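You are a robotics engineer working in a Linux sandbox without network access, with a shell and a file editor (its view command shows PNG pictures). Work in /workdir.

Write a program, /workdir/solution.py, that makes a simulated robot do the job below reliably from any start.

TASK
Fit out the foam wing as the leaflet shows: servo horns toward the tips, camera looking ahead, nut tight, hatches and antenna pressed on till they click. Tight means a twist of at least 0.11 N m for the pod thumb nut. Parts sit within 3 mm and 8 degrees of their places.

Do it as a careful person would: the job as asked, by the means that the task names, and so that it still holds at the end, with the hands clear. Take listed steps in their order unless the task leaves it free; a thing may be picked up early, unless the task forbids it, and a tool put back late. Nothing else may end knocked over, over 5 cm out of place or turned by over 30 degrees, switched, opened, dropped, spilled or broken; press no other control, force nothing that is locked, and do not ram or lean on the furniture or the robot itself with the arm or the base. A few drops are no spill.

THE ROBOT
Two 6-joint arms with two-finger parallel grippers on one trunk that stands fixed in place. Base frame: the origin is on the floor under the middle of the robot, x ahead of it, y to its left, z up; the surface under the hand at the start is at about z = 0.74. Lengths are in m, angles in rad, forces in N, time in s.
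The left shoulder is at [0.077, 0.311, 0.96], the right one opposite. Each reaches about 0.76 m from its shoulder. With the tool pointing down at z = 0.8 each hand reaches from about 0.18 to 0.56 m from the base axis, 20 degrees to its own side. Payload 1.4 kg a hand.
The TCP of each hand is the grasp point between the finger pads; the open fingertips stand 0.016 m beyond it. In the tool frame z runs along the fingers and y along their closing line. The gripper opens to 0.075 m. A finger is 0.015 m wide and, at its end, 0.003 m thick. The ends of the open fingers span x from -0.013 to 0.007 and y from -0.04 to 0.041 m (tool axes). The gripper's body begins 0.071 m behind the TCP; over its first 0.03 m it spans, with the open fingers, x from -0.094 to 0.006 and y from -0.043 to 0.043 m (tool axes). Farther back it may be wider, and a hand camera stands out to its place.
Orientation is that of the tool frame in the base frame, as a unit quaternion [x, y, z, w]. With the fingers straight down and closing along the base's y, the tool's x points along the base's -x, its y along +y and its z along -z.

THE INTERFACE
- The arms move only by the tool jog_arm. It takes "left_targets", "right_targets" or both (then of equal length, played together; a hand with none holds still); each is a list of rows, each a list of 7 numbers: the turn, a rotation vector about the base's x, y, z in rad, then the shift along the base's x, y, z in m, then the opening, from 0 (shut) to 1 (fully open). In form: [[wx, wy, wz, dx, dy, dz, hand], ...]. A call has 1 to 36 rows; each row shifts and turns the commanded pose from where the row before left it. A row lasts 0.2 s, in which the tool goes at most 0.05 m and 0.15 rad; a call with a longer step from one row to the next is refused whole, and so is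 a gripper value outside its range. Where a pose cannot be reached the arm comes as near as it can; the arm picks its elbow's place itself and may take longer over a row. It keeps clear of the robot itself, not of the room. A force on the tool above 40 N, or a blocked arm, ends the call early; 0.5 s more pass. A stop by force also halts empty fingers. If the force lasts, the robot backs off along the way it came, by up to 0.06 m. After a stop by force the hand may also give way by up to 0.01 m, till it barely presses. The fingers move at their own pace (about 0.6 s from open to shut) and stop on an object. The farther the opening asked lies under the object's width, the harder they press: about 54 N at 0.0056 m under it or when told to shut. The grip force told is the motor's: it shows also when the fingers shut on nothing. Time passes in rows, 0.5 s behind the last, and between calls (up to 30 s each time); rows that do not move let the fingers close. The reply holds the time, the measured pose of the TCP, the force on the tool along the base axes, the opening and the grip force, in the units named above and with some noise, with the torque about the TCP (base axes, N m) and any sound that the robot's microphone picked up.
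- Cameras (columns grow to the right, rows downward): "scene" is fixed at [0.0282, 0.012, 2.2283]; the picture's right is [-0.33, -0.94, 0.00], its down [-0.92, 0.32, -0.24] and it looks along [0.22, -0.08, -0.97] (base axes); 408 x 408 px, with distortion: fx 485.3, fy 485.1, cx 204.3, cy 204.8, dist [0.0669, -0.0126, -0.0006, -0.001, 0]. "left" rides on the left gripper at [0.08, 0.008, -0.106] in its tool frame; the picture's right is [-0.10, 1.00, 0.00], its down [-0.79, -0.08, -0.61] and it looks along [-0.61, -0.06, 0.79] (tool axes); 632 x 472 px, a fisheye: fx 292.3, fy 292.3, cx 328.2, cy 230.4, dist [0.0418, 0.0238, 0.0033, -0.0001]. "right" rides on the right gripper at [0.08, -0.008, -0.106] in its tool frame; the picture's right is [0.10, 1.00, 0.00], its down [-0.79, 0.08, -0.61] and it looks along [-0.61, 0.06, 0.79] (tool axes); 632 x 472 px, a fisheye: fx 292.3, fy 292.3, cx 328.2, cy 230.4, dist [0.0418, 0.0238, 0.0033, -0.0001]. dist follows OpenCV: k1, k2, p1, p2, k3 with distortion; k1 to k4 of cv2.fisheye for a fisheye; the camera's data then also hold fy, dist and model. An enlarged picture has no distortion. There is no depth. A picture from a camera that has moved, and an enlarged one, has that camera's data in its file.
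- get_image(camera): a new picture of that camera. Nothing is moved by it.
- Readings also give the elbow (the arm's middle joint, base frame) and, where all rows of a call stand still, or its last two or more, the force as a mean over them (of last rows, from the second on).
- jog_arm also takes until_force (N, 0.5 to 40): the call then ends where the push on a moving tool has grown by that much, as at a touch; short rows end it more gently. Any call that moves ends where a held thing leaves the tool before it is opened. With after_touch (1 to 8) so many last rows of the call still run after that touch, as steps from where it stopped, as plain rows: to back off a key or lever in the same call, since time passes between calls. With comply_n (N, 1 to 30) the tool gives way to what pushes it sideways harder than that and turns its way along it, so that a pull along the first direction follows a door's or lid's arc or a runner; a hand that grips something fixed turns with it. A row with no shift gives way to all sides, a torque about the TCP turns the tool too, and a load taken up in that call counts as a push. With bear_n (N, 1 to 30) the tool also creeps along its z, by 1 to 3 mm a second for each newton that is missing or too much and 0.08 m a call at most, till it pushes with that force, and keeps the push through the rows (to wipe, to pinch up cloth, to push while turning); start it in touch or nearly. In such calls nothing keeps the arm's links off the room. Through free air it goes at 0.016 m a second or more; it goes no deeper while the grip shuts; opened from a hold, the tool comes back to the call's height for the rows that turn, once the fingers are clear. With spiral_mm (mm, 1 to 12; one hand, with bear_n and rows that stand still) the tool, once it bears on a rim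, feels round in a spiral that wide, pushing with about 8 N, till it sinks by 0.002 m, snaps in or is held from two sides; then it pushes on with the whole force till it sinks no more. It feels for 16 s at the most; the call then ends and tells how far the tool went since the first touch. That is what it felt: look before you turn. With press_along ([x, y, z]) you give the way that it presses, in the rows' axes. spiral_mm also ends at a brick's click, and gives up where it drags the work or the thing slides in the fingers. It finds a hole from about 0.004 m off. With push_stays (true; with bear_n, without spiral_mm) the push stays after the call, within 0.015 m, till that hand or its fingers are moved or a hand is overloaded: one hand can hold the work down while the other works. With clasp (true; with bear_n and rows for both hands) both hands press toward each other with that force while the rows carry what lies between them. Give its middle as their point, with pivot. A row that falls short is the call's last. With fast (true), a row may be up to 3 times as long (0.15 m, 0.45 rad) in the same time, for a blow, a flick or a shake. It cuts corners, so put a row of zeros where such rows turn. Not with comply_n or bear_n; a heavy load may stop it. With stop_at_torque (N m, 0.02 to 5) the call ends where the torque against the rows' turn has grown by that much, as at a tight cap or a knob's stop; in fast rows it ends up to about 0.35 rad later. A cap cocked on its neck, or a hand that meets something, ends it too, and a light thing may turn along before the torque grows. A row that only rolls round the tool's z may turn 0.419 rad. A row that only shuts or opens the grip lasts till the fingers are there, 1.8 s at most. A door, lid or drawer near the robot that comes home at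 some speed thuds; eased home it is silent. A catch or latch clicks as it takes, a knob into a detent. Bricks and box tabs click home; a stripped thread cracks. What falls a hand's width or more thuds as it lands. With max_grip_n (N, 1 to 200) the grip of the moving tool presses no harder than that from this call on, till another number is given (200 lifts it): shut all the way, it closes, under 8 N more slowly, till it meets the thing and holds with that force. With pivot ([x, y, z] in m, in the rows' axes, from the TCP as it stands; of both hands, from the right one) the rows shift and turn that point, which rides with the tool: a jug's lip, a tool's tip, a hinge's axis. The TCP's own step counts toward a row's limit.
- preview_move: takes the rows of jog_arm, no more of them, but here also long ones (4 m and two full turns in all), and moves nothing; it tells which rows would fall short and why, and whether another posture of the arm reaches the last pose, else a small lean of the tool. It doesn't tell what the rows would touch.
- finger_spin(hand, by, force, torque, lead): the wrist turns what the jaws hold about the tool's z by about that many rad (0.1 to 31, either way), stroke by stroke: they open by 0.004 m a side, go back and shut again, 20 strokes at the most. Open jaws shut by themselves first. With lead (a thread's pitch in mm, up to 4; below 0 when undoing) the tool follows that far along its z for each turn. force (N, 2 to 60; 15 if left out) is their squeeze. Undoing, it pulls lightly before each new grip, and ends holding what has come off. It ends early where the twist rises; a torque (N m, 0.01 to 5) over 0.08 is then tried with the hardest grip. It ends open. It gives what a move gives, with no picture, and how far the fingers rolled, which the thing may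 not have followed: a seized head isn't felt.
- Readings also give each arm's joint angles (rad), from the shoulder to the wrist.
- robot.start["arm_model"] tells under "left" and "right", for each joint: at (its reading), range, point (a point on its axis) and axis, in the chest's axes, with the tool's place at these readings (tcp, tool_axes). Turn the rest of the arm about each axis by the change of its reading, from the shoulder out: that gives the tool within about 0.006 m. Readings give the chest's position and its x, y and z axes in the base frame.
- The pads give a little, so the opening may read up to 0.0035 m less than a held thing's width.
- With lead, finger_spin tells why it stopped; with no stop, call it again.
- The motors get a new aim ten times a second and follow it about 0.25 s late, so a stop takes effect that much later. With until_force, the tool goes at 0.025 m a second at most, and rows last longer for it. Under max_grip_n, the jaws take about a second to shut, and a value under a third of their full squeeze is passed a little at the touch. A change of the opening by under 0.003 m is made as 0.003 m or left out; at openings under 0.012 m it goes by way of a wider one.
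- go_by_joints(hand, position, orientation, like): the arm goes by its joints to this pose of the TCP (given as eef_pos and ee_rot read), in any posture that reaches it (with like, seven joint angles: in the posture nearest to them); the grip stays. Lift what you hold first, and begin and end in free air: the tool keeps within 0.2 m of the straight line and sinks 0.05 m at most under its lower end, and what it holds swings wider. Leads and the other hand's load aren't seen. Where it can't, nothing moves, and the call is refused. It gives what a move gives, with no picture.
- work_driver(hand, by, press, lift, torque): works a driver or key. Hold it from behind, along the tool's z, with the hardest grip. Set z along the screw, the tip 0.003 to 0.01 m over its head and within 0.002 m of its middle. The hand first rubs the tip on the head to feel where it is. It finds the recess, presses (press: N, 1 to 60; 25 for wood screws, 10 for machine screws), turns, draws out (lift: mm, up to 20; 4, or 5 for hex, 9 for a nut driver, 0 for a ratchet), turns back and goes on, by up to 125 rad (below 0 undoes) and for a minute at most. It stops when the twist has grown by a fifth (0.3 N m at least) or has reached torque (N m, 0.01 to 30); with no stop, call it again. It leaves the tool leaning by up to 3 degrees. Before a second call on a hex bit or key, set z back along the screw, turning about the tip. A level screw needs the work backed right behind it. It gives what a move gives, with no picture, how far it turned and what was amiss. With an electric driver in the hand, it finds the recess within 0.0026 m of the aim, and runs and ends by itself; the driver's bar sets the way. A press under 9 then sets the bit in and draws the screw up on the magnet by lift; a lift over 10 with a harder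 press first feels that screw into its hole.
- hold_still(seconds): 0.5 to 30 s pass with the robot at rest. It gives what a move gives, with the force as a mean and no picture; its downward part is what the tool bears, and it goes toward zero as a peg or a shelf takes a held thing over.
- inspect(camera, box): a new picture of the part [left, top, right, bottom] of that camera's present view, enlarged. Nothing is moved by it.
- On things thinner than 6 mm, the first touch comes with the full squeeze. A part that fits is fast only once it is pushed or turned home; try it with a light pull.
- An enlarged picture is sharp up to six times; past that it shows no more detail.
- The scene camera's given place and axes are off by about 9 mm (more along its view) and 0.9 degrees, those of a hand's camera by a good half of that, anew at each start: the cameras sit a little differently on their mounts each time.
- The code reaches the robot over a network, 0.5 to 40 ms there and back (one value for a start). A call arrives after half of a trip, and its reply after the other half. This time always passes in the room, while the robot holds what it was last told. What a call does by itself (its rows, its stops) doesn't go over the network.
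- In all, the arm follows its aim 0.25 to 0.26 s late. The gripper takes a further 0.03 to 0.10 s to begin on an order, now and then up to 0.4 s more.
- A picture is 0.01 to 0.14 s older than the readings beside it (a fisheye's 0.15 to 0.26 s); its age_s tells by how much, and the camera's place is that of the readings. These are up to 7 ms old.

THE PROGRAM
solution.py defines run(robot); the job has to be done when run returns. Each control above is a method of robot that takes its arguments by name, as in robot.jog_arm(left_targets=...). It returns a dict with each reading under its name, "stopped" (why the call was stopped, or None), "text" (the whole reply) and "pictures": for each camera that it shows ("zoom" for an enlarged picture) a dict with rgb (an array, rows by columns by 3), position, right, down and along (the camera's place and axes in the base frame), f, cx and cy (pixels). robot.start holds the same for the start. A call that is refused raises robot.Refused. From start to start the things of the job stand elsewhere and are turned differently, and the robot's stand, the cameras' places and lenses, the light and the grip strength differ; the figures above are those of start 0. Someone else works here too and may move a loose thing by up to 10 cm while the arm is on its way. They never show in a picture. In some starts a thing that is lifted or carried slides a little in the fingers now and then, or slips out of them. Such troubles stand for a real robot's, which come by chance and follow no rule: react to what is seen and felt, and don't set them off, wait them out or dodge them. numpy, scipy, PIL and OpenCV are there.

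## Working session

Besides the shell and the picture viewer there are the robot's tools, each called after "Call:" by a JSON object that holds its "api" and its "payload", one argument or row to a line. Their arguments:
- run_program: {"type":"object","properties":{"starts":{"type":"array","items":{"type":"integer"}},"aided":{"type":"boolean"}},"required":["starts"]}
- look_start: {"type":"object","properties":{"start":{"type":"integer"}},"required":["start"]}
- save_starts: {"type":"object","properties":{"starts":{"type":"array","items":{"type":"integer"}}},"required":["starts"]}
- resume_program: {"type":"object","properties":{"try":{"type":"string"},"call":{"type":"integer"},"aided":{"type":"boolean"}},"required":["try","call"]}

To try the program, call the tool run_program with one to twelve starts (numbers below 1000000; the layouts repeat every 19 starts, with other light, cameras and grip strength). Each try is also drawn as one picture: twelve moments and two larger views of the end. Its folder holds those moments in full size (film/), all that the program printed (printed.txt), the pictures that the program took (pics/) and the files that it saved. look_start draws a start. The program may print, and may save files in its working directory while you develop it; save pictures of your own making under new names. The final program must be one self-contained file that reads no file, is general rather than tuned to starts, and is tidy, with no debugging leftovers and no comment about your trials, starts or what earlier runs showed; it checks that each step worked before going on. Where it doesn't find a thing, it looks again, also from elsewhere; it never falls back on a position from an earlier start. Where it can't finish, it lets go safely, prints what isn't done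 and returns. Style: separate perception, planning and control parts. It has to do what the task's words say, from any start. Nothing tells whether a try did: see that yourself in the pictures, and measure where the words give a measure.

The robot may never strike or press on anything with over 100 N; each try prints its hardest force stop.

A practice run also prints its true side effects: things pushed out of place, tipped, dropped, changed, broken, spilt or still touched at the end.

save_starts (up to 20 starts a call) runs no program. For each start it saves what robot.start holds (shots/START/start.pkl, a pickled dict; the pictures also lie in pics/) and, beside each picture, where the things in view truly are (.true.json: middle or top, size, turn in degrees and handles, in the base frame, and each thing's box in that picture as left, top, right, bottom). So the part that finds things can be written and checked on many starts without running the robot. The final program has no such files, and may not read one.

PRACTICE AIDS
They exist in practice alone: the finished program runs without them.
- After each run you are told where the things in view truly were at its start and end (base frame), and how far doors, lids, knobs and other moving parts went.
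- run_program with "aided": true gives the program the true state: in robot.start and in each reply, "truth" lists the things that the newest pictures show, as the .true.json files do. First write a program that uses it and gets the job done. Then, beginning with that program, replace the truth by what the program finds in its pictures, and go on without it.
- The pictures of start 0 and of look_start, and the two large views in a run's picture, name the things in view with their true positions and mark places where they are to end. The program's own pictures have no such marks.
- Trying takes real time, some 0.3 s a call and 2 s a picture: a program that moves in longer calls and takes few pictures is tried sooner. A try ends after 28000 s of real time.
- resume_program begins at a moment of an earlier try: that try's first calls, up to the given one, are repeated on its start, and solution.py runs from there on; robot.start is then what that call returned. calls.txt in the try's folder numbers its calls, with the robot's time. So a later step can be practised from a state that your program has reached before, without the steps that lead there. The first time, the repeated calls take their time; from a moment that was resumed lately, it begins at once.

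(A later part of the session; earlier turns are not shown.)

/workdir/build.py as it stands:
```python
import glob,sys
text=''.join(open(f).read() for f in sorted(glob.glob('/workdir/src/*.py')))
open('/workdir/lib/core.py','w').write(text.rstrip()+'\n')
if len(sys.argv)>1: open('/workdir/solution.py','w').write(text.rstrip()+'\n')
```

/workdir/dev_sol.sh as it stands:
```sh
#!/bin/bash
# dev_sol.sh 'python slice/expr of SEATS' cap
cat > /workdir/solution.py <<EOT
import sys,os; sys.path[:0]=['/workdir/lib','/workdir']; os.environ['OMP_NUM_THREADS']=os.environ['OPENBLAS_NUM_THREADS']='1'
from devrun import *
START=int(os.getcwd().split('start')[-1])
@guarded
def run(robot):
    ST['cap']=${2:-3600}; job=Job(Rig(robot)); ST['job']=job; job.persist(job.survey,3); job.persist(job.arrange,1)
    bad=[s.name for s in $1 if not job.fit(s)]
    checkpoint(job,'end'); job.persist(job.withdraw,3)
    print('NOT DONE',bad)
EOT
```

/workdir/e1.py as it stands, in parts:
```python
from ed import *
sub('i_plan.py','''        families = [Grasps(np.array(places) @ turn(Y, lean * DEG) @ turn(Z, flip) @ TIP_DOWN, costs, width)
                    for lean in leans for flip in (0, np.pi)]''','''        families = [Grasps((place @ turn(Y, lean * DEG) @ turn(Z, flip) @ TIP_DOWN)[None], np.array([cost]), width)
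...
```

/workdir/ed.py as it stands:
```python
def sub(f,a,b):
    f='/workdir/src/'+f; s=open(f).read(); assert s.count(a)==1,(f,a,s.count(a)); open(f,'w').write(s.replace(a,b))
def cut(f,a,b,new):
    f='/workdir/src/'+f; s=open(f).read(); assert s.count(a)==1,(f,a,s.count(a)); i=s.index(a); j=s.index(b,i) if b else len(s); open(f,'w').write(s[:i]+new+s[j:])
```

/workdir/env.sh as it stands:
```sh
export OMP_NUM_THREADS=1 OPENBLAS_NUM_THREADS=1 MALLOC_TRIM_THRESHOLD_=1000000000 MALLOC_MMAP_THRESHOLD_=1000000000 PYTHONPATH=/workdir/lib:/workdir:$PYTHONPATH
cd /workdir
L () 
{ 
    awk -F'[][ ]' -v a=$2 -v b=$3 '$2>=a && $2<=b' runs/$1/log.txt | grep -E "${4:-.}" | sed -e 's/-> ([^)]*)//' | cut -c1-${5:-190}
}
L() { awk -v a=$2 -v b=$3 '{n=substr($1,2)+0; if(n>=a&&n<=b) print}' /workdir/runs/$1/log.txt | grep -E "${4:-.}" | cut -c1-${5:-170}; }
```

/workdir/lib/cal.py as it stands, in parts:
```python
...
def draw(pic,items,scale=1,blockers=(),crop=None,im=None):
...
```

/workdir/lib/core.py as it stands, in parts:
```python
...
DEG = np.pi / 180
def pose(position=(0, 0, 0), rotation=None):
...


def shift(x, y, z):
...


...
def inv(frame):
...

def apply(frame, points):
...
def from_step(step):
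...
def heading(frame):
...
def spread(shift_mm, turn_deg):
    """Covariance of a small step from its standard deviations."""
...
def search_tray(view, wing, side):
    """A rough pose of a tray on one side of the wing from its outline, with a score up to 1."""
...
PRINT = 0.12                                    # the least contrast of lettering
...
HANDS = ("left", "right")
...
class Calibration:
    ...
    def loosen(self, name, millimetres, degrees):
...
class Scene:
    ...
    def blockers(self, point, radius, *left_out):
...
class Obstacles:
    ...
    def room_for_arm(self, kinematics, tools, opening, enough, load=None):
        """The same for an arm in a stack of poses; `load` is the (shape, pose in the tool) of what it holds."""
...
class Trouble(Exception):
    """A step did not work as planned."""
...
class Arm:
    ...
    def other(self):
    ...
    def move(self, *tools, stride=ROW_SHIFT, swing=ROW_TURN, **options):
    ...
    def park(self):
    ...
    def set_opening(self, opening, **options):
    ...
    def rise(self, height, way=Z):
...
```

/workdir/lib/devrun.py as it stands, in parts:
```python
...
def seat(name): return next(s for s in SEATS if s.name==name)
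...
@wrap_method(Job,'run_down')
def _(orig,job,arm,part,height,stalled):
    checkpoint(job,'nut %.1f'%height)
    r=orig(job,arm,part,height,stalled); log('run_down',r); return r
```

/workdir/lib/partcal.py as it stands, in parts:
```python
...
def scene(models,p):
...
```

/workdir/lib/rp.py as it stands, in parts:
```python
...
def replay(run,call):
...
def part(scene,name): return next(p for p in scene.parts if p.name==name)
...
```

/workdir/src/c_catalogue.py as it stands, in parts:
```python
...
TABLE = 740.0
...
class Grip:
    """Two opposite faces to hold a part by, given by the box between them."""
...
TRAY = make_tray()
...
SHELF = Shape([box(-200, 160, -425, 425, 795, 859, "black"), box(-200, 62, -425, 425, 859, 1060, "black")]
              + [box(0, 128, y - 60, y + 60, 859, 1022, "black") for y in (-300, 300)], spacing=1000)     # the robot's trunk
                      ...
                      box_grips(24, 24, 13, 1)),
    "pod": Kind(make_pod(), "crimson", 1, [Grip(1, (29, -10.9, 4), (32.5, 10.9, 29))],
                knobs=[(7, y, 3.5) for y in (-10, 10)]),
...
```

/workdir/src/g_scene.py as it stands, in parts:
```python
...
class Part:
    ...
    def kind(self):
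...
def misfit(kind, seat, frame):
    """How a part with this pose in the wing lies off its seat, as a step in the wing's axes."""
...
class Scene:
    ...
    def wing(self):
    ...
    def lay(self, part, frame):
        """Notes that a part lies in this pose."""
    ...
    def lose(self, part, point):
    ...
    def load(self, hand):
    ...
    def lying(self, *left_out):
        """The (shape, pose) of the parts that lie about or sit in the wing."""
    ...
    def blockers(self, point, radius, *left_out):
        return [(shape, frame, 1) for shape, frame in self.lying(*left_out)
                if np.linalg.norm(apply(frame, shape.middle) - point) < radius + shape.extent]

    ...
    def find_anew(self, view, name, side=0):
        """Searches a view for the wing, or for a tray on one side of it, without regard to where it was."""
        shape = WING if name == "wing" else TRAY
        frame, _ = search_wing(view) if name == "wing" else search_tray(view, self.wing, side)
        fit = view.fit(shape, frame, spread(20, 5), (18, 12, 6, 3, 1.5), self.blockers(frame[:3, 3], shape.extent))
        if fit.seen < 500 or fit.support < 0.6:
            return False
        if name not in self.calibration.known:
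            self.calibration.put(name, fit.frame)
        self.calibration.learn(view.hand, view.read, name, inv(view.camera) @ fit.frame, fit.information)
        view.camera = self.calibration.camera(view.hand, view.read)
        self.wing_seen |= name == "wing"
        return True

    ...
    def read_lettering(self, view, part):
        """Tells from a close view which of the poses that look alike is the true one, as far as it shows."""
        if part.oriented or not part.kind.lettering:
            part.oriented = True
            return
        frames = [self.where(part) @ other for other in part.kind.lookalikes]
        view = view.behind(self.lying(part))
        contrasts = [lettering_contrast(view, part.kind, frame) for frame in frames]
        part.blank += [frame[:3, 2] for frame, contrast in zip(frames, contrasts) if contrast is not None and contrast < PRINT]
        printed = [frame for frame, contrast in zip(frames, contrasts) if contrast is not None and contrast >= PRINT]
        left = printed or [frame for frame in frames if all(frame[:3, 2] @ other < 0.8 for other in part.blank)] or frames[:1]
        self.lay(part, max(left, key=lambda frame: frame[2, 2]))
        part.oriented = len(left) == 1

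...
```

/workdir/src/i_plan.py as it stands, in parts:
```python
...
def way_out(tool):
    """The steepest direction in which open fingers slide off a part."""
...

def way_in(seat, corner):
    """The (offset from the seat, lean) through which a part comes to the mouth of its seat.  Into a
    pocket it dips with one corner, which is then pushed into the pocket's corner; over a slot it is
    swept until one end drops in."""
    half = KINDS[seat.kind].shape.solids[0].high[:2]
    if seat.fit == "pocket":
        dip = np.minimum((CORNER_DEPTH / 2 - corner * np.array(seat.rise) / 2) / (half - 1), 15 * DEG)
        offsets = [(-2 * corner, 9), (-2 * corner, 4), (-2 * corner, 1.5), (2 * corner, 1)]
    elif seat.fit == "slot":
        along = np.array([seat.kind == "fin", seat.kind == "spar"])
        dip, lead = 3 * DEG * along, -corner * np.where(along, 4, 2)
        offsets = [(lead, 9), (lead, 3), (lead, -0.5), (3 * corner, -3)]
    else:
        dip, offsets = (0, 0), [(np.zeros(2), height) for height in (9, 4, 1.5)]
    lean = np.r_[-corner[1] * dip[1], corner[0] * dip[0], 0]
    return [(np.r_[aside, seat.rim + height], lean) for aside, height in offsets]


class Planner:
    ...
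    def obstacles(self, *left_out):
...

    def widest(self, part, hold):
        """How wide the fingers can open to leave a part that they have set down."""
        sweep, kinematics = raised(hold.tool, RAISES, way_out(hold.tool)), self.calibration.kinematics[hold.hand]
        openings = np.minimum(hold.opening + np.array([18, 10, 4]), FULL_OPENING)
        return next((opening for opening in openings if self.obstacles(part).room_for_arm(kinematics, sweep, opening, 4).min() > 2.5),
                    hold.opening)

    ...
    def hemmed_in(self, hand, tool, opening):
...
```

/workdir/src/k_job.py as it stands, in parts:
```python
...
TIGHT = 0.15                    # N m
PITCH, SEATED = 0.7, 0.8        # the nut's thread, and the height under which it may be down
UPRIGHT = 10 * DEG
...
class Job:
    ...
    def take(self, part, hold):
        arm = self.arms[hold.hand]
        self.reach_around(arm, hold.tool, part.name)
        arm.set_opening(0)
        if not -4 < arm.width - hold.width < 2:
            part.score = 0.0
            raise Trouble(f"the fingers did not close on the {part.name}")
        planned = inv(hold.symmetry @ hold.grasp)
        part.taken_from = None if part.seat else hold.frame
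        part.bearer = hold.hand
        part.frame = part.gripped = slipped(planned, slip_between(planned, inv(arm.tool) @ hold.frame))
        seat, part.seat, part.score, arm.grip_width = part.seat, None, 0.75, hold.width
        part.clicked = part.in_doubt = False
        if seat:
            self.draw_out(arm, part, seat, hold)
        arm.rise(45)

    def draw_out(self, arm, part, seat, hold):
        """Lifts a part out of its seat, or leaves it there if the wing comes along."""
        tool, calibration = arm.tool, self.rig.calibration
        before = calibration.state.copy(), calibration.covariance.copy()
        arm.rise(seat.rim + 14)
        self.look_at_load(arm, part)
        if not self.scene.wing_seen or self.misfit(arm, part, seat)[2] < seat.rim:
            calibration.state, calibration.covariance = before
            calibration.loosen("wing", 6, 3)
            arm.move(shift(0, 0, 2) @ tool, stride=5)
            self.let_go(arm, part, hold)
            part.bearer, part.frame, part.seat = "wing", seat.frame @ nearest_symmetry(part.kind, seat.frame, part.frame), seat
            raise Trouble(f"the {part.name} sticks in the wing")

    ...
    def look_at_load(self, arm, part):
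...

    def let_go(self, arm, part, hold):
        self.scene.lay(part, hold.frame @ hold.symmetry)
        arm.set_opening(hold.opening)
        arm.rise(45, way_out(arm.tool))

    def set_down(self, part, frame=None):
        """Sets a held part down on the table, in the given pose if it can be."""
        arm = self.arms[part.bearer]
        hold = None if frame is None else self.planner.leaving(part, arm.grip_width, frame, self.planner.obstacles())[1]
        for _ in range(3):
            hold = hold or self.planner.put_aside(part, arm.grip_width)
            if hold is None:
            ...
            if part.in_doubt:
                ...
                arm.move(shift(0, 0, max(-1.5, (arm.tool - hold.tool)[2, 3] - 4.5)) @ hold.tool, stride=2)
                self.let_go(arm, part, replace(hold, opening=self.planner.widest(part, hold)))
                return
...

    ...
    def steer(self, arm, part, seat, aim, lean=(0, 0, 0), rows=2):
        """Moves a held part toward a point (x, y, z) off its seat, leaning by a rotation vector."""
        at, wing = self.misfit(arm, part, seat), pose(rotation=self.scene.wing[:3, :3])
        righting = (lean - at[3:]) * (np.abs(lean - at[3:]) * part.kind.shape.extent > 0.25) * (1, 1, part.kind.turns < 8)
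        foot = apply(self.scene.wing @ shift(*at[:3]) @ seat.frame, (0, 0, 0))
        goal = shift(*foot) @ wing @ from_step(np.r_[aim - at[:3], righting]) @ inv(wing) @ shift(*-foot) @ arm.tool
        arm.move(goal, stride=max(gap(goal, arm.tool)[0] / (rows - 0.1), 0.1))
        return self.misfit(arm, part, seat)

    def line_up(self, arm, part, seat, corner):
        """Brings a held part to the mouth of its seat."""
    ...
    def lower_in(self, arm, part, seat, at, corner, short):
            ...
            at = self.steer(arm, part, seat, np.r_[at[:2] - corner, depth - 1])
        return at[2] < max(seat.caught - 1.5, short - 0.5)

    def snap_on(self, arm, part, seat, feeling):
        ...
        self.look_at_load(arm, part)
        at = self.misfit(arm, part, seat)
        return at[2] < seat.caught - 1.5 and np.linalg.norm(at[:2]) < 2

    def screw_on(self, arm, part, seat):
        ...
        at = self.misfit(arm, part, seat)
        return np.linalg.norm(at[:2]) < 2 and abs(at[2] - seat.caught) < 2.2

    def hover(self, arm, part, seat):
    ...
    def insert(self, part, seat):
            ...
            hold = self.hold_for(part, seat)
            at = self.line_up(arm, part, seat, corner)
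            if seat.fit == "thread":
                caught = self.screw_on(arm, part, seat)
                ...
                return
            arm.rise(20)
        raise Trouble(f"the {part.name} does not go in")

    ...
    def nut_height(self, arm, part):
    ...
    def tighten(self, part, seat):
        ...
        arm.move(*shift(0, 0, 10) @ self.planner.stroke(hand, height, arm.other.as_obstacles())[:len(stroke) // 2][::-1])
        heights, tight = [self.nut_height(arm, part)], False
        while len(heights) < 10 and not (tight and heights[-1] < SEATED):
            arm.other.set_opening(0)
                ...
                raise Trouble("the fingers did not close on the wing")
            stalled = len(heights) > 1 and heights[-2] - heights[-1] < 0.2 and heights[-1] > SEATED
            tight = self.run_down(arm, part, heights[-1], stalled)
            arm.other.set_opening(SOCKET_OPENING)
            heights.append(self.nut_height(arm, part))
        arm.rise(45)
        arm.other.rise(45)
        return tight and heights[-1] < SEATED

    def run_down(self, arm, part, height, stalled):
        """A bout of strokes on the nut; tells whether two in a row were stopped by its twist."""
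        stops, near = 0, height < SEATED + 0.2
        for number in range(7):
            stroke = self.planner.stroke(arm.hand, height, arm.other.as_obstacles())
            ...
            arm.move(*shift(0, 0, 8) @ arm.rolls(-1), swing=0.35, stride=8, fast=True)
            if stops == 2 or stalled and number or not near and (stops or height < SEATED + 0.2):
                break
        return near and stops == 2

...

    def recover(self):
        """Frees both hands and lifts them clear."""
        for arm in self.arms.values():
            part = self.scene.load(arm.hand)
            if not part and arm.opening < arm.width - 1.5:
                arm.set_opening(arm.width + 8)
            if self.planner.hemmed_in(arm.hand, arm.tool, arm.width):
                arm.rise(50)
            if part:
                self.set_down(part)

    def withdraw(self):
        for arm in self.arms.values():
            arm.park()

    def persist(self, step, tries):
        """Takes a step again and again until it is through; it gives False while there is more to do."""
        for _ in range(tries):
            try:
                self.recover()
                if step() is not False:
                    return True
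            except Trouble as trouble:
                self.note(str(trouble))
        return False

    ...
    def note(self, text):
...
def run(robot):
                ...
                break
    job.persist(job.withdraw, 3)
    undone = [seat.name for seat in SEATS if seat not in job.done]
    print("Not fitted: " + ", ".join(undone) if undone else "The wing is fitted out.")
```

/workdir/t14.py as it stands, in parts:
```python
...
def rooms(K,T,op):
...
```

```bash
cd /workdir; source env.sh; python3 - <<'E'
from ed import *
# letting go
cut('k_job.py','    def let_go','    def set_down','''    def let_go(self, arm, part, hold):
        arm.set_opening(self.planner.widest(part, hold))
        if arm.width > arm.opening + 1.5:       # the fingertips have caught on something wider
            arm.set_opening(arm.width + 6)
        self.scene.lay(part, hold.frame @ hold.symmetry)
        arm.rise(45, way_out(arm.tool))

''')
sub('k_job.py','''        arm.set_opening(self.planner.widest(part, hold))
        if arm.width > arm.opening + 1.5:       # the fingertips have caught on something wider
            arm.set_opening(arm.width + 6)
        self.scene.lay(part, hold.frame @ hold.symmetry)
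''','''        self.scene.lay(part, hold.frame @ hold.symmetry)
        arm.set_opening(self.planner.widest(part, hold))
        if arm.width > arm.opening + 1.5:       # the fingertips have caught on something wider
            arm.set_opening(arm.width + 6)
''')
sub('k_job.py','self.let_go(arm, part, replace(hold, opening=self.planner.widest(part, hold)))','self.let_go(arm, part, hold)')
sub('i_plan.py','to leave a part that they have set down.','to leave a part.')
sub('i_plan.py','''        return next((opening for opening in openings if self.obstacles(part).room_for_arm(kinematics, sweep, opening, 4).min() > 2.5),
                    hold.opening)''','''        rooms = [self.obstacles(part).room_for_arm(kinematics, sweep, opening, 4).min() for opening in openings]
        return next((opening for opening, room in zip(openings, rooms) if room > min(2.5, rooms[-1] - 0.3)), hold.opening)''')
sub('i_plan.py','np.array([18, 10, 4])','np.array([18, 10, 4, 0])')
sub('i_plan.py','''        return next((opening for opening, room in zip(openings, rooms) if room > min(2.5, rooms[-1] - 0.3)), hold.opening)''','''        return next(opening for opening, room in zip(openings, rooms) if room > min(2.5, rooms[-1] - 0.3))''')
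sub('c_catalogue.py','Grip(1, (29, -10.9, 4), (32.5, 10.9, 29))','Grip(1, (29, -10.9, 9), (32.5, 10.9, 29))')
# corners
sub('i_plan.py','''    def widest(self''','''    def corner_for(self, hold, seat, corner):
        """The corner of a seat to dip into: the given one, unless the arm cannot lean that way."""
        def margin(corner):
            aim, lean = way_in(seat, corner)[-1]
            tool = leaned(hold.frame[:3, 3], self.scene.wing, np.r_[aim - hold.short * Z, lean]) @ hold.tool
            return min(self.calibration.margin(hold.hand, tool), 0.1)

        return max(corner * np.array([(1, 1), (-1, -1), (1, -1), (-1, 1)]), key=margin)

    def widest(self''')
sub('i_plan.py','''def way_in(seat''','''def leaned(foot, wing, step):
    """The move that turns about a point and shifts by a step given in the wing's axes."""
    frame = pose(foot, wing[:3, :3])
    return frame @ from_step(step) @ inv(frame)


def way_in(seat''')
sub('k_job.py','''        at, wing = self.misfit(arm, part, seat), pose(rotation=self.scene.wing[:3, :3])
''','''        at = self.misfit(arm, part, seat)
''')
sub('k_job.py','''        goal = shift(*foot) @ wing @ from_step(np.r_[aim - at[:3], righting]) @ inv(wing) @ shift(*-foot) @ arm.tool
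''','''        goal = leaned(foot, self.scene.wing, np.r_[aim - at[:3], righting]) @ arm.tool
''')
sub('k_job.py','''            at = self.line_up(arm, part, seat, corner)
''','''            corner = self.planner.corner_for(hold, seat, corner)
            at = self.line_up(arm, part, seat, corner)
''')
sub('k_job.py','''        return at[2] < max(seat.caught - 1.5, short - 0.5)
''','''        limit = max(seat.caught - 1.5, short - 0.5)
        if seat.fit == "pocket" and limit + 1 > at[2] > depth:
            self.rig.calibration.loosen("wing", 1.8, 0.5)
            self.look_at_load(arm, part)
            at = self.misfit(arm, part, seat)
            return at[2] < limit + 1 and np.abs(at[:2]).max() < 2.5
        return at[2] < limit
''')
# nut
sub('k_job.py','''        return np.linalg.norm(at[:2]) < 2 and abs(at[2] - seat.caught) < 2.2
''','''        return np.linalg.norm(at[:2]) < 5 and -2 < at[2] < seat.rim - 0.3
''')
sub('k_job.py','''            arm.rise(20)
        raise Trouble(f"the {part.name} does not go in")''','''            self.draw_out(arm, part, seat, hold)
        raise Trouble(f"the {part.name} does not go in")''')
sub('k_job.py','''        heights, tight = [self.nut_height(arm, part)], False
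        while len(heights) < 10 and not (tight and heights[-1] < SEATED):''','''        heights, stops = [self.nut_height(arm, part)], 0
        while len(heights) < 10 and not (stops == 2 and heights[-1] < SEATED):''')
sub('k_job.py','''            stalled = len(heights) > 1 and heights[-2] - heights[-1] < 0.2 and heights[-1] > SEATED
            tight = self.run_down(arm, part, heights[-1], stalled)
''','''            stalled = len(heights) > 1 and heights[-2] - heights[-1] < 0.2 and heights[-1] > SEATED
            near = heights[-1] < NEARLY_DOWN or stops and heights[-1] < SEATED
            stops = self.run_down(arm, part, heights[-1], near, stalled)
''')
sub('k_job.py','        return tight and heights[-1] < SEATED','        return stops == 2 and heights[-1] < SEATED')
sub('k_job.py','''    def run_down(self, arm, part, height, stalled):
        """A bout of strokes on the nut; tells whether two in a row were stopped by its twist."""
        stops, near = 0, height < SEATED + 0.2
''','''    def run_down(self, arm, part, height, near, stalled):
        """A bout of strokes on the nut, slow ones if it is nearly down; tells how many in a row were
        stopped by its twist."""
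        stops = 0
''')
sub('k_job.py','(stops or height < SEATED + 0.2):\n                break\n        return near and stops == 2','(stops or height < NEARLY_DOWN):\n                break\n        return stops')
sub('k_job.py','''PITCH, SEATED = 0.7, 0.8        # the nut's thread, and the height under which it may be down''','''PITCH = 0.7                     # of the nut's thread
NEARLY_DOWN, SEATED = 1.0, 2.2  # the nut's height under which it is turned slowly, and under which a stop is its seat''')
# set_down / recover
sub('k_job.py','''        arm = self.arms[part.bearer]
        hold = None if frame is None''','''        arm = self.arms[part.bearer]
        arm.other.park()
        hold = None if frame is None''')
cut('k_job.py','    def recover','    def withdraw','''    def recover(self):
        """Frees both hands and lifts them clear."""
        for arm in self.arms.values():
            if not self.scene.load(arm.hand) and arm.opening < arm.width - 1.5:
                arm.set_opening(arm.width + 8)
        for arm in self.arms.values():
            if self.planner.hemmed_in(arm.hand, arm.tool, arm.width):
                arm.rise(50)
        for hand in HANDS:
            if part := self.scene.load(hand):
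                self.set_down(part)

    def abandon_loads(self):
        """Lowers whatever is still held until it touches, and lets it go."""
        for arm in self.arms.values():
            if part := self.scene.load(arm.hand):
                self.scene.lose(part, arm.tool[:3, 3])
                arm.move(shift(0, 0, TABLE - arm.tool[2, 3]) @ arm.tool, stride=8, until_force=6)
                arm.set_opening(arm.width + 10)
                arm.rise(60)

''')
sub('k_job.py','''            except Trouble as trouble:
                self.note(str(trouble))''','''            except (Trouble, ArithmeticError, ValueError, LookupError, TypeError) as trouble:
                self.note(trouble)''')
sub('k_job.py','''    job.persist(job.withdraw, 3)
''','''    if not job.persist(job.withdraw, 3):
        with contextlib.suppress(Trouble):
            job.abandon_loads()
            job.withdraw()
''')
# lettering
sub('g_scene.py','''        if part.oriented or not part.kind.lettering:
            part.oriented = True''','''        if not part.kind.lettering:
            part.oriented = True''')
sub('g_scene.py','''        part.blank += [''','''        if part.oriented and (contrasts[0] is None or contrasts[0] >= PRINT):
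            return
        part.blank += [''')
sub('k_job.py','''        part.clicked = part.in_doubt = False
''','''        part.clicked, part.in_doubt, part.blank = False, False, []
''')
E
sed -i 's/^Job.note=.*/Job.note=lambda job,e:log("NOTE",e,*([] if isinstance(e,Trouble) else ["Error",traceback.format_exc()]))/; s/def _(orig,job,arm,part,height,stalled):/def _(orig,job,arm,part,height,*a):/; s/r=orig(job,arm,part,height,stalled)/r=orig(job,arm,part,height,*a)/' lib/devrun.py
python3 build.py; grep -n "lookalikes" src/c_catalogue.py; grep -h lettering runs/0[23]*/log.txt | awk '{print $4,$6,($7>=0.12?"P":"b"),int($7*50)/50}' | sort | uniq -c | awk '{printf "%s:%s/%s/%s/%s ", $1,$2,$3,$4,$5}'; echo; L 030_start11 0 87 "look|search|NOTE" 120 | head -30
```

```text
221:        self.lookalikes = [shift(*shape.middle) @ turn(Y, angle * DEG) @ shift(*-shape.middle)
1:green/1.0/P/0.44 1:green/1.0/P/0.52 2:red/0.0/P/0.4 1:red/1.0/P/0.64 6:red/1.0/b/0 7:red/1.0/b/0.02 1:white/-0.0/b/0.02 1:white/1.0/P/0.56 1:white/1.0/P/0.62 1:yellow/1.0/P/0.32 1:yellow/1.0/b/0 
[4 4s] look L NO WING (0.0 0.0 0.0 | 0.0 0.0 0.0)
[8 9s] look L wing (8.0 1.6 2.0 | -0.1 -0.3 0.1)
[8 9s] search 6s servo:0.69 servo:0.72 batte:0.76 autop:0.76 recei:0.79 motor:0.78 trans:0.71 satel:0.00 pod:0.89 camer:
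[12 17s] look L wing (-1.4 0.1 0.3 | -0.0 0.3 -0.1)
[12 17s] search 4s servo:0.69 servo:0.72 batte:0.76 autop:0.76 recei:0.79 motor:0.78 trans:0.71 satel:0.59 pod:0.89 came
[16 28s] look R wing (5.7 4.1 -1.2 | 0.1 -0.5 -1.5)
[20 31s] look R wing (1.2 0.3 3.0 | 0.7 -0.5 -0.3)
[24 35s] look R wing (-0.2 -1.5 -1.5 | -0.1 0.2 0.1)
[28 43s] look R NO WING (-0.1 1.0 -0.3 | -0.1 0.1 0.0)
[28 43s] NOTE the hatch tray is not to be found
[32 51s] look L wing (0.2 0.7 -0.9 | 0.2 -0.0 0.1)
[36 56s] look L wing (1.4 -0.5 0.3 | -0.3 -0.1 0.0)
[36 56s] search 1s servo:0.69 servo:0.72 batte:0.76 autop:0.76 recei:0.79 motor:0.78 trans:0.71 satel:0.59 pod:0.89 came
[40 62s] look R wing (-0.4 -0.0 -1.8 | -0.3 0.1 0.0)
[44 66s] look R wing (1.0 0.5 3.4 | 0.4 -0.4 -0.2)
[48 71s] look R NO WING (-0.4 -0.1 -1.6 | -0.1 0.3 0.1)
[52 79s] look R wing (-0.0 -0.8 0.3 | 0.1 -0.1 0.1)
[52 79s] NOTE the hatch tray is not to be found
[56 86s] look L wing (-1.4 0.1 0.1 | 0.4 0.2 0.0)
[60 90s] look L wing (1.2 0.3 -0.2 | -0.4 -0.2 0.0)
[60 90s] search 1s servo:0.69 servo:0.72 batte:0.76 autop:0.76 recei:0.79 motor:0.78 trans:0.71 satel:0.59 pod:0.89 came
[64 96s] look R wing (-0.1 0.5 -2.3 | -0.5 0.1 -0.0)
[68 101s] look R wing (0.5 0.9 3.3 | 0.5 -0.4 -0.1)
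[72 106s] look R wing (-0.4 -1.2 -1.6 | -0.2 0.1 0.1)
[76 114s] look R NO WING (0.0 0.7 -0.1 | -0.0 0.1 -0.0)
[76 114s] NOTE the hatch tray is not to be found
[79 122s] look L wing (-0.8 -2.3 1.4 | -0.1 0.4 0.0)
[87 130s] look L wing (-0.0 0.3 -0.6 | 0.1 0.1 -0.1)
```

```bash
cd /workdir; source env.sh; python3 show2.py 470 030_11:16f,20f,24f,28f; grep -n "def search_tray" -A28 src/e_search.py; python3 - <<'E'
import json,glob
for t in json.load(open(glob.glob('shots/11/pics/*scene.true.json')[0])):
    if 'tray' in str(t.get('name')) or 'wing' in str(t.get('name')): print(t['name'],t['centre'],t['yaw'])
E
```

```text
109:def search_tray(view, wing, side):
110-    """A rough pose of a tray on one side of the wing from its outline, with a score up to 1."""
111-    x, y = pattern_grid(200)
112-    inset = np.minimum(TRAY.high[0] - np.abs(x), TRAY.high[1] - np.abs(y))
113-    features, shown = top_view(view, TABLE + RIM)
114-    shown &= side * apply(inv(wing), table_grid(TABLE, CELL))[..., 1] > 0
115-    evidence = (colour_match(features, "tray") - colour_match(features, "table")) * shown
116-    pattern = balanced((inset > 0) & (inset < 20), (inset < 0) & (inset > -20)) / 2
117-    return best_placement([evidence], [pattern], np.arange(-90, 90, 5) * DEG)
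118-
119-
120-def search_leaflet(view, wing):
121-    """The pose of the leaflet's foot, which is looked for behind the wing, with a score up to 1."""
122-    x, y = pattern_grid(260)
123-    card, before = (x > 0) & (x < 30) & (np.abs(y) < 200), (x < 0) & (x > -30) & (np.abs(y) < 230)
124-    beside = (x > 0) & (x < 30) & (np.abs(np.abs(y) - 240) < 15)
125-    features, shown = top_view(view, TABLE)
126-    behind = apply(inv(wing), table_grid(TABLE, CELL))[..., 0] > 150
127-    evidence = (1 - 2 * colour_match(features, "table")) * shown * behind
128-    return best_placement([evidence], [balanced(card, before | beside) / 2], heading(wing) + np.arange(-30, 31, 3) * DEG)
129-
130-
131-def table_outline(top):
132-    """A mask over a top view: the hull of the table top that shows in it."""
133-    features, shown = top
134-    bare = cv2.morphologyEx(((colour_match(features, "table") > 0.7) & shown).astype(np.uint8), cv2.MORPH_OPEN, np.ones((9, 9)))
135-    if bare.any():
136-        cv2.fillConvexPoly(bare, cv2.convexHull(cv2.findNonZero(bare)), 1)
137-    return bare > 0Traceback (most recent call last):
  File "<stdin>", line 3, in <module>
AttributeError: 'str' object has no attribute 'get'
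```

View /workdir/v/a.png

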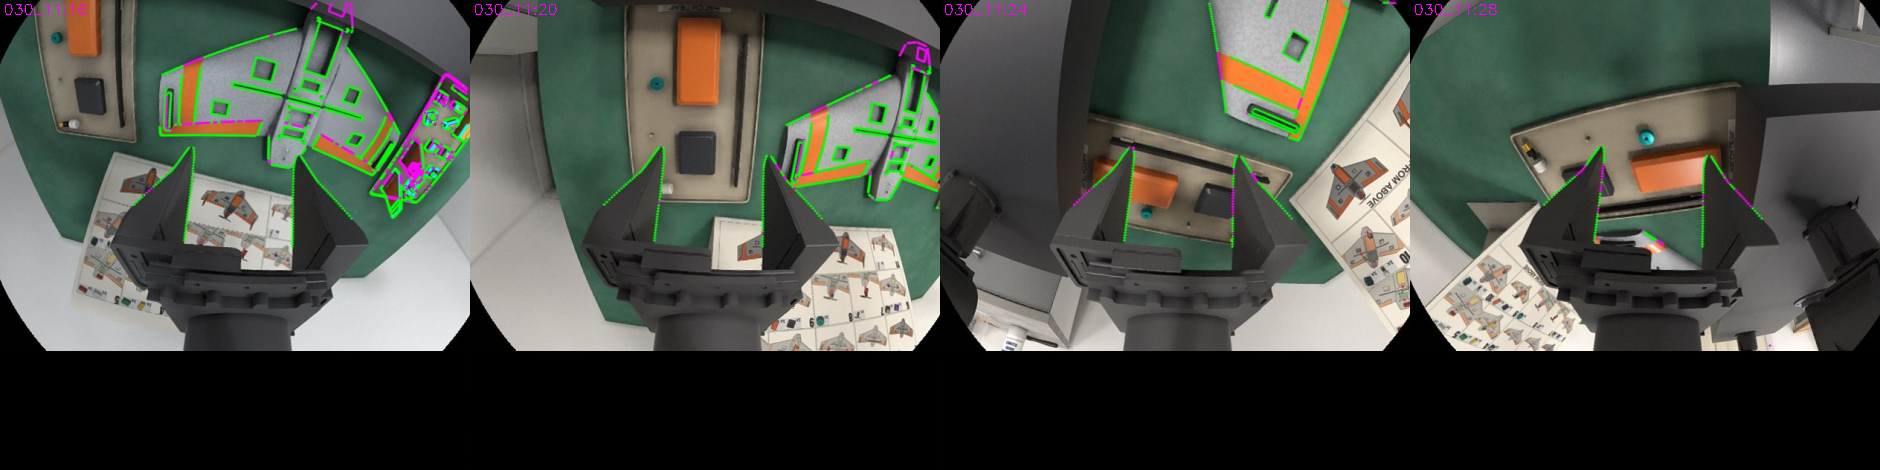

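```bash
cd /workdir; source env.sh; cat > t19.py <<'E'
from rp import *
import sys
ims=[]
for n in (20,24,28):
    scene,view=replay('030_11',n)
    frame,s=search_tray(view,scene.wing,-1)
    fit=view.fit(TRAY,frame,spread(20,5),(18,12,6,3,1.5),scene.blockers(frame[:3,3],TRAY.extent))
    f2=view.fit(TRAY,frame,spread(20,5),(18,12,6,3,1.5),scene.blockers(frame[:3,3],TRAY.extent)+[(SHELF,np.eye(4),0)])
    print(n,np.round(frame[:3,3]),round(heading(frame)/DEG),'%.2f'%s,np.round(fit.frame[:3,3]),'%.2f %.0f | %.2f %.0f'%(fit.support,fit.seen,f2.support,f2.seen),np.round(f2.frame[:3,3]))
    ims.append(draw(view.pictures[-1],[(TRAY,inv(view.camera)@fit.frame)],1,view.blockers))
cv2.imwrite('v/a.png',np.hstack(ims)[...,::-1])
E
python3 t19.py; grep -n "def make_tray" -A12 src/c_catalogue.py | head -30
```

```text
20 [ 290. -325.  740.] 0 0.71 [ 298. -322.  736.] 0.51 1926 | 0.79 1608 [ 290. -324.  742.]
24 [ 265. -320.  740.] 0 0.46 [ 271. -308.  757.] 0.38 1614 | 0.61 873 [ 256. -302.  768.]
28 [ 290. -330.  740.] 0 0.57 [ 297. -323.  734.] 0.51 1647 | 0.64 1448 [ 290. -326.  739.]
176:def make_tray():
177-    """The floor and the four walls, with the edges of the rim and of the label."""
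178-    def rim(inset):
179-        corner = [(150 - inset, 84.2), (147.4 - 0.7 * inset, 90.4 - 0.7 * inset), (141.2, 93 - inset)]
180-        side = [(x, y, RIM) for x, y in corner] + [(-x, y, RIM) for x, y in corner[::-1]]
181-        return np.vstack([side, mirrored(side)])
182-
183-    walls = [box(-150, 150, y, y + 3, 0, RIM, "tray", outline=False) for y in (-93, 90)]
184-    walls += [box(x, x + 3, -93, 93, 0, RIM, "tray", outline=False) for x in (-150, 147)]
185-    return Shape(walls + [block(300, 186, 0, TRAY_FLOOR, "tray", outline=False)],
186-                 [Marking(rim(0), "tray", slack=0.2), Marking(rim(2.9), "hollow", slack=0.2),
187-                  Marking(rectangle(-141.8, -132.5, -48.2, 48.2, TRAY_FLOOR), "white")], 4.0)
188-
--
190:def make_tray_body(holders):
191-    return Shape(TRAY.solids + [box(x - a, x + a, y - b, y + b, 0, top, "tray") for x, y, a, b, top in holders], spacing=50)
192-
193-
194-def make_leaflet():
195-    """The origin lies in the middle of the card's foot, with x toward its back."""
196-    return Shape([Solid([[(0, y, 0), (150, y, 0), (150, y, 275), (125, y, 275)] for y in (-225, 225)], "white")], spacing=50)
197-
198-
199-@dataclass
200-class Grip:
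201-    """Two opposite faces to hold a part by, given by the box between them."""
202-    axis: int               # the fingers close along this axis of the part
```

View /workdir/v/a.png

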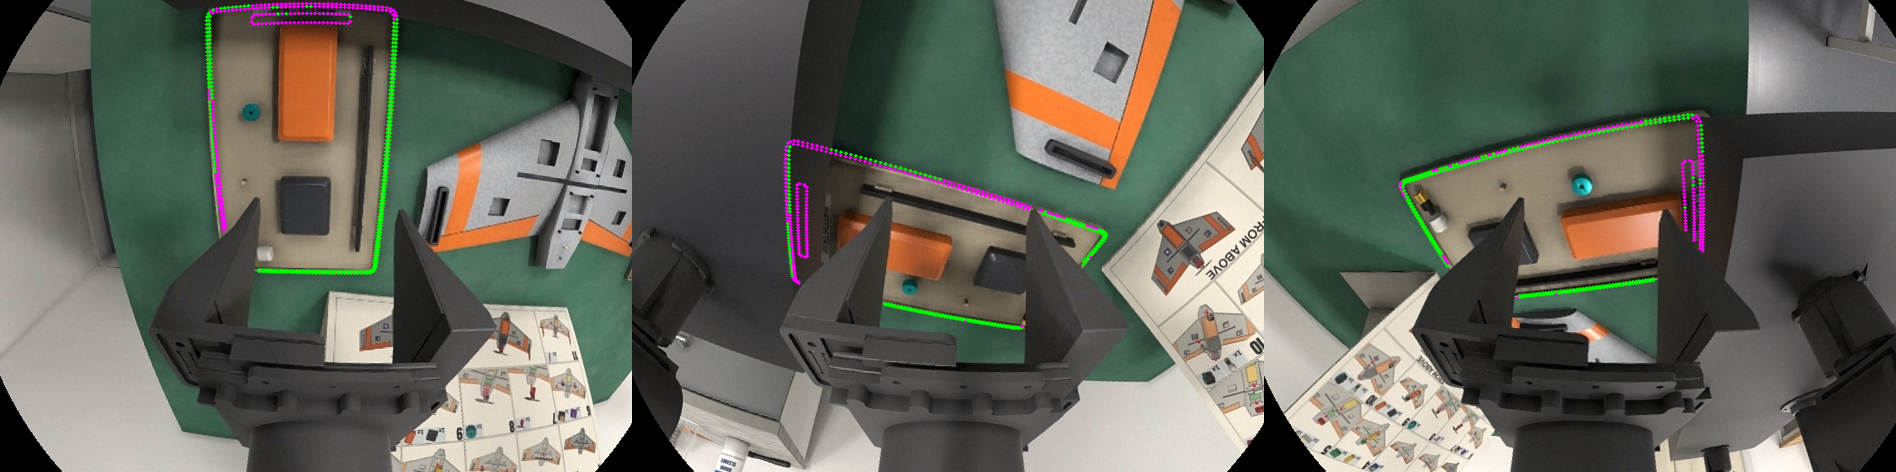

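```bash
cd /workdir; source env.sh; python3 - <<'E'
from ed import *
sub('g_scene.py','''        return [(shape, frame, 1) for shape, frame in self.lying(*left_out)
                if np.linalg.norm(apply(frame, shape.middle) - point) < radius + shape.extent]''','''        """The (shape, pose, margin) of what may hide the things around a point."""
        shelf = [(SHELF, np.eye(4), 3)] if point[0] - radius < SHELF.high[0] + 30 else []
        return shelf + [(shape, frame, 1) for shape, frame in self.lying(*left_out)
                        if np.linalg.norm(apply(frame, shape.middle) - point) < radius + shape.extent]''')
E
python3 build.py; python3 t19.py; python3 t7.py pod 6 13 0 | cut -c1-200; ./dev_sol.sh 'SEATS' 5000; cat solution.py
(top -b -d 60 -n 120 -w 120 | grep -E "^(top|%Cpu|MiB Mem)|python" > /tmp/top.log &)
```

```text
20 [ 290. -325.  740.] 0 0.71 [ 290. -324.  742.] 0.83 1540 | 0.83 1540 [ 290. -324.  742.]
24 [ 265. -320.  740.] 0 0.46 [ 256. -302.  768.] 0.61 873 | 0.61 873 [ 256. -302.  768.]
28 [ 290. -330.  740.] 0 0.57 [ 290. -326.  739.] 0.67 1384 | 0.67 1384 [ 290. -326.  739.]
6 1s motor pod[527. 340. 744.]:L15/15(0.7)
13 0s motor pod[430. 284. 744.]:L30/30(1.0)
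0 0s motor pod[484. 245. 744.]:L45/45(2.7)
import sys,os; sys.path[:0]=['/workdir/lib','/workdir']; os.environ['OMP_NUM_THREADS']=os.environ['OPENBLAS_NUM_THREADS']='1'
from devrun import *
START=int(os.getcwd().split('start')[-1])
@guarded
def run(robot):
    ST['cap']=5000; job=Job(Rig(robot)); ST['job']=job; job.persist(job.survey,3); job.persist(job.arrange,1)
    bad=[s.name for s in SEATS if not job.fit(s)]
    checkpoint(job,'end'); job.persist(job.withdraw,3)
    print('NOT DONE',bad)
```

```bash
cd /workdir; source env.sh; python3 - <<'E'
from ed import *
sub('g_scene.py','''        if fit.seen < 500 or fit.support < 0.6:
            return False
        if name not in''','''        if fit.seen < 500 or fit.support < 0.6 or name != "wing" and abs(fit.frame[2, 3] - TABLE) > 18:
            return False
        if name not in''')
E
python3 build.py
```

```text
(no output)
```

Call:
{"api": "run_program", "payload": {
  "starts": [11,6,13,7],
  "aided": true
}}

```text
start 11: the program ran to its end; ended at 1538 s after 958 calls; force stops 0; side effects: none; picture: runs/031_start11/film.png
truly, at the start (base frame, m): foam wing middle [0.269, 0.037, 0.758], turned -89.0 degrees; carbon spar middle [0.292, -0.255, 0.75], turned 2.0 degrees; wing battery middle [0.207, 0.422, 0.756], turned -90.0 degrees; radio receiver middle [0.187, 0.362, 0.751], turned -90.0 degrees; autopilot module middle [0.287, 0.422, 0.752], turned -90.0 degrees; motor driver middle [0.223, 0.372, 0.751], turned -56.0 degrees; wing camera middle [0.344, 0.36, 0.757], turned -90.0 degrees; satellite receiver middle [0.287, 0.36, 0.752], turned -90.0 degrees; video transmitter middle [0.345, 0.422, 0.755], turned -90.0 degrees; servo middle [0.191, 0.308, 0.756],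 turned -90.0 degrees; servo middle [0.233, 0.308, 0.756], turned 33.0 degrees; wing fin middle [0.322, 0.31, 0.783], turned -90.0 degrees; wing fin middle [0.404, 0.311, 0.783], turned -90.0 degrees; motor pod middle [0.399, 0.393, 0.759], turned -90.0 degrees; nose hatch middle [0.224, -0.318, 0.753], turned -88.0 degrees; tail hatch middle [0.352, -0.312, 0.752], turned -88.0 degrees
truly, at the end (base frame, m): foam wing middle [0.322, 0.034, 0.758], turned -92.0 degrees; carbon spar middle [0.339, 0.037, 0.77], turned 82.0 degrees; wing camera middle [0.192, 0.039, 0.772], turned -92.0 degrees; satellite receiver middle [0.311, 0.107, 0.762], turned 88.0 degrees; video transmitter middle [0.306, -0.037, 0.764], turned 178.0 degrees; servo middle [0.379, -0.09, 0.758], turned -93.0 degrees; servo middle [0.387, 0.154, 0.758], turned 88.0 degrees; wing fin middle [0.413, 0.234, 0.782], turned -92.0 degrees; wing fin middle [0.399, -0.169, 0.782], turned -92.0 degrees; motor pod middle [0.45, 0.03, 0.782], turned -93.0 degrees; nose hatch middle [0.273, 0.036, 0.777], turned -92.0 degrees; tail hatch middle [0.379, 0.032, 0.775], turned -92.0 degrees; pod thumb nut middle [0.428, 0.031, 0.777], turned -131.0 degrees; stubby antenna middle [0.376, -0.077, 0.764], turned 127.0 degrees; wing gear tray middle [0.321, 0.372, 0.749], turned -91.0 degrees; hatch tray middle [0.29, -0.323, 0.746], turned -88.0 degrees
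NOT DONE ['antenna']

start 6: the program ran to its end; ended at 1451 s after 793 calls; force stops 1, the hardest at 40 N; side effects: none; picture: runs/031_start6/film.png
truly, at the start (base frame, m): foam wing middle [0.459, -0.018, 0.758], turned -88.0 degrees; carbon spar middle [0.46, -0.304, 0.75], turned -3.0 degrees; wing battery middle [0.356, 0.37, 0.756], turned -90.0 degrees; radio receiver middle [0.336, 0.31, 0.751], turned -90.0 degrees; autopilot module middle [0.425, 0.382, 0.752], turned -81.0 degrees; motor driver middle [0.39, 0.312, 0.751], turned 96.0 degrees; wing camera middle [0.482, 0.324, 0.757], turned -96.0 degrees; satellite receiver middle [0.436, 0.308, 0.752], turned -90.0 degrees; video transmitter middle [0.494, 0.37, 0.755], turned -90.0 degrees; servo middle [0.34, 0.256, 0.756], turned -90.0 degrees; servo middle [0.396, 0.256, 0.756], turned -90.0 degrees; wing fin middle [0.471, 0.258, 0.783], turned -90.0 degrees; wing fin middle [0.553, 0.258, 0.783], turned -90.0 degrees; motor pod middle [0.548, 0.34, 0.759], turned -90.0 degrees; nose hatch middle [0.387, -0.36, 0.753], turned -93.0 degrees; tail hatch middle [0.515, -0.367, 0.752], turned -93.0 degrees
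truly, at the end (base frame, m): foam wing middle [0.324, -0.013, 0.758], turned -91.0 degrees; carbon spar middle [0.341, -0.014, 0.756], turned 89.0 degrees; wing camera middle [0.195, -0.01, 0.772], turned -91.0 degrees; satellite receiver middle [0.312, 0.059, 0.762], turned 179.0 degrees; video transmitter middle [0.309, -0.085, 0.764], turned 89.0 degrees; servo middle [0.387, 0.107, 0.758], turned 89.0 degrees; servo middle [0.382, -0.137, 0.758], turned -91.0 degrees; wing fin middle [0.404, -0.218, 0.782], turned -91.0 degrees; wing fin middle [0.536, 0.227, 0.754], turned -90.0 degrees; motor pod middle [0.451, -0.016, 0.782], turned -93.0 degrees; nose hatch middle [0.275, -0.012, 0.777], turned -91.0 degrees; tail hatch middle [0.381, -0.014, 0.775], turned -91.0 degrees; pod thumb nut middle [0.43, -0.015, 0.777], turned 122.0 degrees; stubby antenna middle [0.338, -0.082, 0.769], turned 97.0 degrees; hatch tray middle [0.448, -0.371, 0.746], turned -93.0 degrees; wing gear tray middle [0.444, 0.32, 0.749], turned -90.0 degrees
NOT DONE ['antenna', 'left fin']

start 13: the program ran to its end; ended at 1470 s after 971 calls; force stops 0; side effects: none; picture: runs/031_start13/film.png
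truly, at the start (base frame, m): foam wing middle [0.342, -0.071, 0.758], turned -92.0 degrees; carbon spar middle [0.37, -0.376, 0.75], turned -10.0 degrees; wing battery middle [0.259, 0.317, 0.756], turned -91.0 degrees; radio receiver middle [0.239, 0.257, 0.751], turned -91.0 degrees; autopilot module middle [0.339, 0.316, 0.752], turned -91.0 degrees; motor driver middle [0.283, 0.256, 0.751], turned -91.0 degrees; wing camera middle [0.396, 0.253, 0.757], turned -91.0 degrees; satellite receiver middle [0.339, 0.254, 0.752], turned -91.0 degrees; video transmitter middle [0.397, 0.315, 0.755], turned -91.0 degrees; servo middle [0.242, 0.203, 0.756], turned -91.0 degrees; servo middle [0.296, 0.192, 0.756], turned 67.0 degrees; wing fin middle [0.373, 0.203, 0.783], turned -91.0 degrees; wing fin middle [0.455, 0.202, 0.783], turned -91.0 degrees; motor pod middle [0.451, 0.284, 0.759], turned -91.0 degrees; nose hatch middle [0.29, -0.423, 0.753], turned -100.0 degrees; tail hatch middle [0.416, -0.446, 0.752], turned -100.0 degrees
truly, at the end (base frame, m): foam wing middle [0.343, -0.07, 0.758], turned -94.0 degrees; carbon spar middle [0.36, -0.071, 0.756], turned 87.0 degrees; wing camera middle [0.214, -0.062, 0.772], turned -94.0 degrees; satellite receiver middle [0.334, 0.002, 0.762], turned 177.0 degrees; video transmitter middle [0.325, -0.141, 0.764], turned 86.0 degrees; servo middle [0.396, -0.195, 0.758], turned -93.0 degrees; servo middle [0.411, 0.048, 0.758], turned 86.0 degrees; wing fin middle [0.414, -0.276, 0.782], turned -94.0 degrees; wing fin middle [0.443, 0.127, 0.787], turned -93.0 degrees; motor pod middle [0.47, -0.078, 0.782], turned -95.0 degrees; nose hatch middle [0.294, -0.067, 0.777], turned -93.0 degrees; tail hatch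 middle [0.4, -0.073, 0.775], turned -93.0 degrees; pod thumb nut middle [0.449, -0.076, 0.777], turned 86.0 degrees; stubby antenna middle [0.325, -0.141, 0.79], turned 91.0 degrees; hatch tray middle [0.35, -0.442, 0.746], turned -100.0 degrees; wing gear tray middle [0.346, 0.265, 0.749], turned -91.0 degrees
NOT DONE ['video transmitter']

start 7: the program ran to its end; ended at 1085 s after 723 calls; force stops 0; side effects: none; picture: runs/031_start7/film.png
truly, at the start (base frame, m): foam wing middle [0.344, -0.067, 0.758], turned -89.0 degrees; carbon spar middle [0.379, -0.374, 0.75], turned 8.0 degrees; wing battery middle [0.256, 0.32, 0.756], turned -90.0 degrees; radio receiver middle [0.236, 0.243, 0.751], turned -150.0 degrees; autopilot module middle [0.346, 0.32, 0.752], turned -21.0 degrees; motor driver middle [0.274, 0.372, 0.747], turned -174.0 degrees; wing camera middle [0.189, 0.265, 0.753], turned 94.0 degrees; satellite receiver middle [0.336, 0.258, 0.752], turned -90.0 degrees; video transmitter middle [0.394, 0.32, 0.755], turned -90.0 degrees; servo middle [0.24, 0.206, 0.756], turned -90.0 degrees; servo middle [0.296, 0.206, 0.756], turned -90.0 degrees; wing fin middle [0.371, 0.208, 0.783], turned -90.0 degrees; wing fin middle [0.453, 0.208, 0.783], turned -90.0 degrees; motor pod middle [0.448, 0.29, 0.759], turned -90.0 degrees; nose hatch middle [0.318, -0.443, 0.753], turned -82.0 degrees; tail hatch middle [0.486, -0.414, 0.752], turned 81.0 degrees
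truly, at the end (base frame, m): foam wing middle [0.342, -0.06, 0.758], turned -89.0 degrees; carbon spar middle [0.36, -0.06, 0.756], turned 91.0 degrees; wing camera middle [0.213, -0.063, 0.772], turned -89.0 degrees; satellite receiver middle [0.327, 0.011, 0.762], turned 91.0 degrees; video transmitter middle [0.331, -0.133, 0.764], turned -179.0 degrees; servo middle [0.406, -0.181, 0.758], turned -89.0 degrees; servo middle [0.4, 0.063, 0.758], turned 91.0 degrees; wing fin middle [0.431, -0.262, 0.782], turned -89.0 degrees; wing fin middle [0.421, 0.143, 0.782], turned -89.0 degrees; motor pod middle [0.47, -0.057, 0.782], turned -89.0 degrees; nose hatch middle [0.293, -0.061, 0.777], turned -89.0 degrees; tail hatch middle [0.399, -0.059, 0.775], turned 92.0 degrees; pod thumb nut middle [0.448, -0.058, 0.777], turned -180.0 degrees; stubby antenna middle [0.331, -0.133, 0.79], turned 5.0 degrees; hatch tray middle [0.38, -0.441, 0.746], turned -82.0 degrees; wing gear tray middle [0.344, 0.27, 0.749], turned -90.0 degrees
NOT DONE []
```

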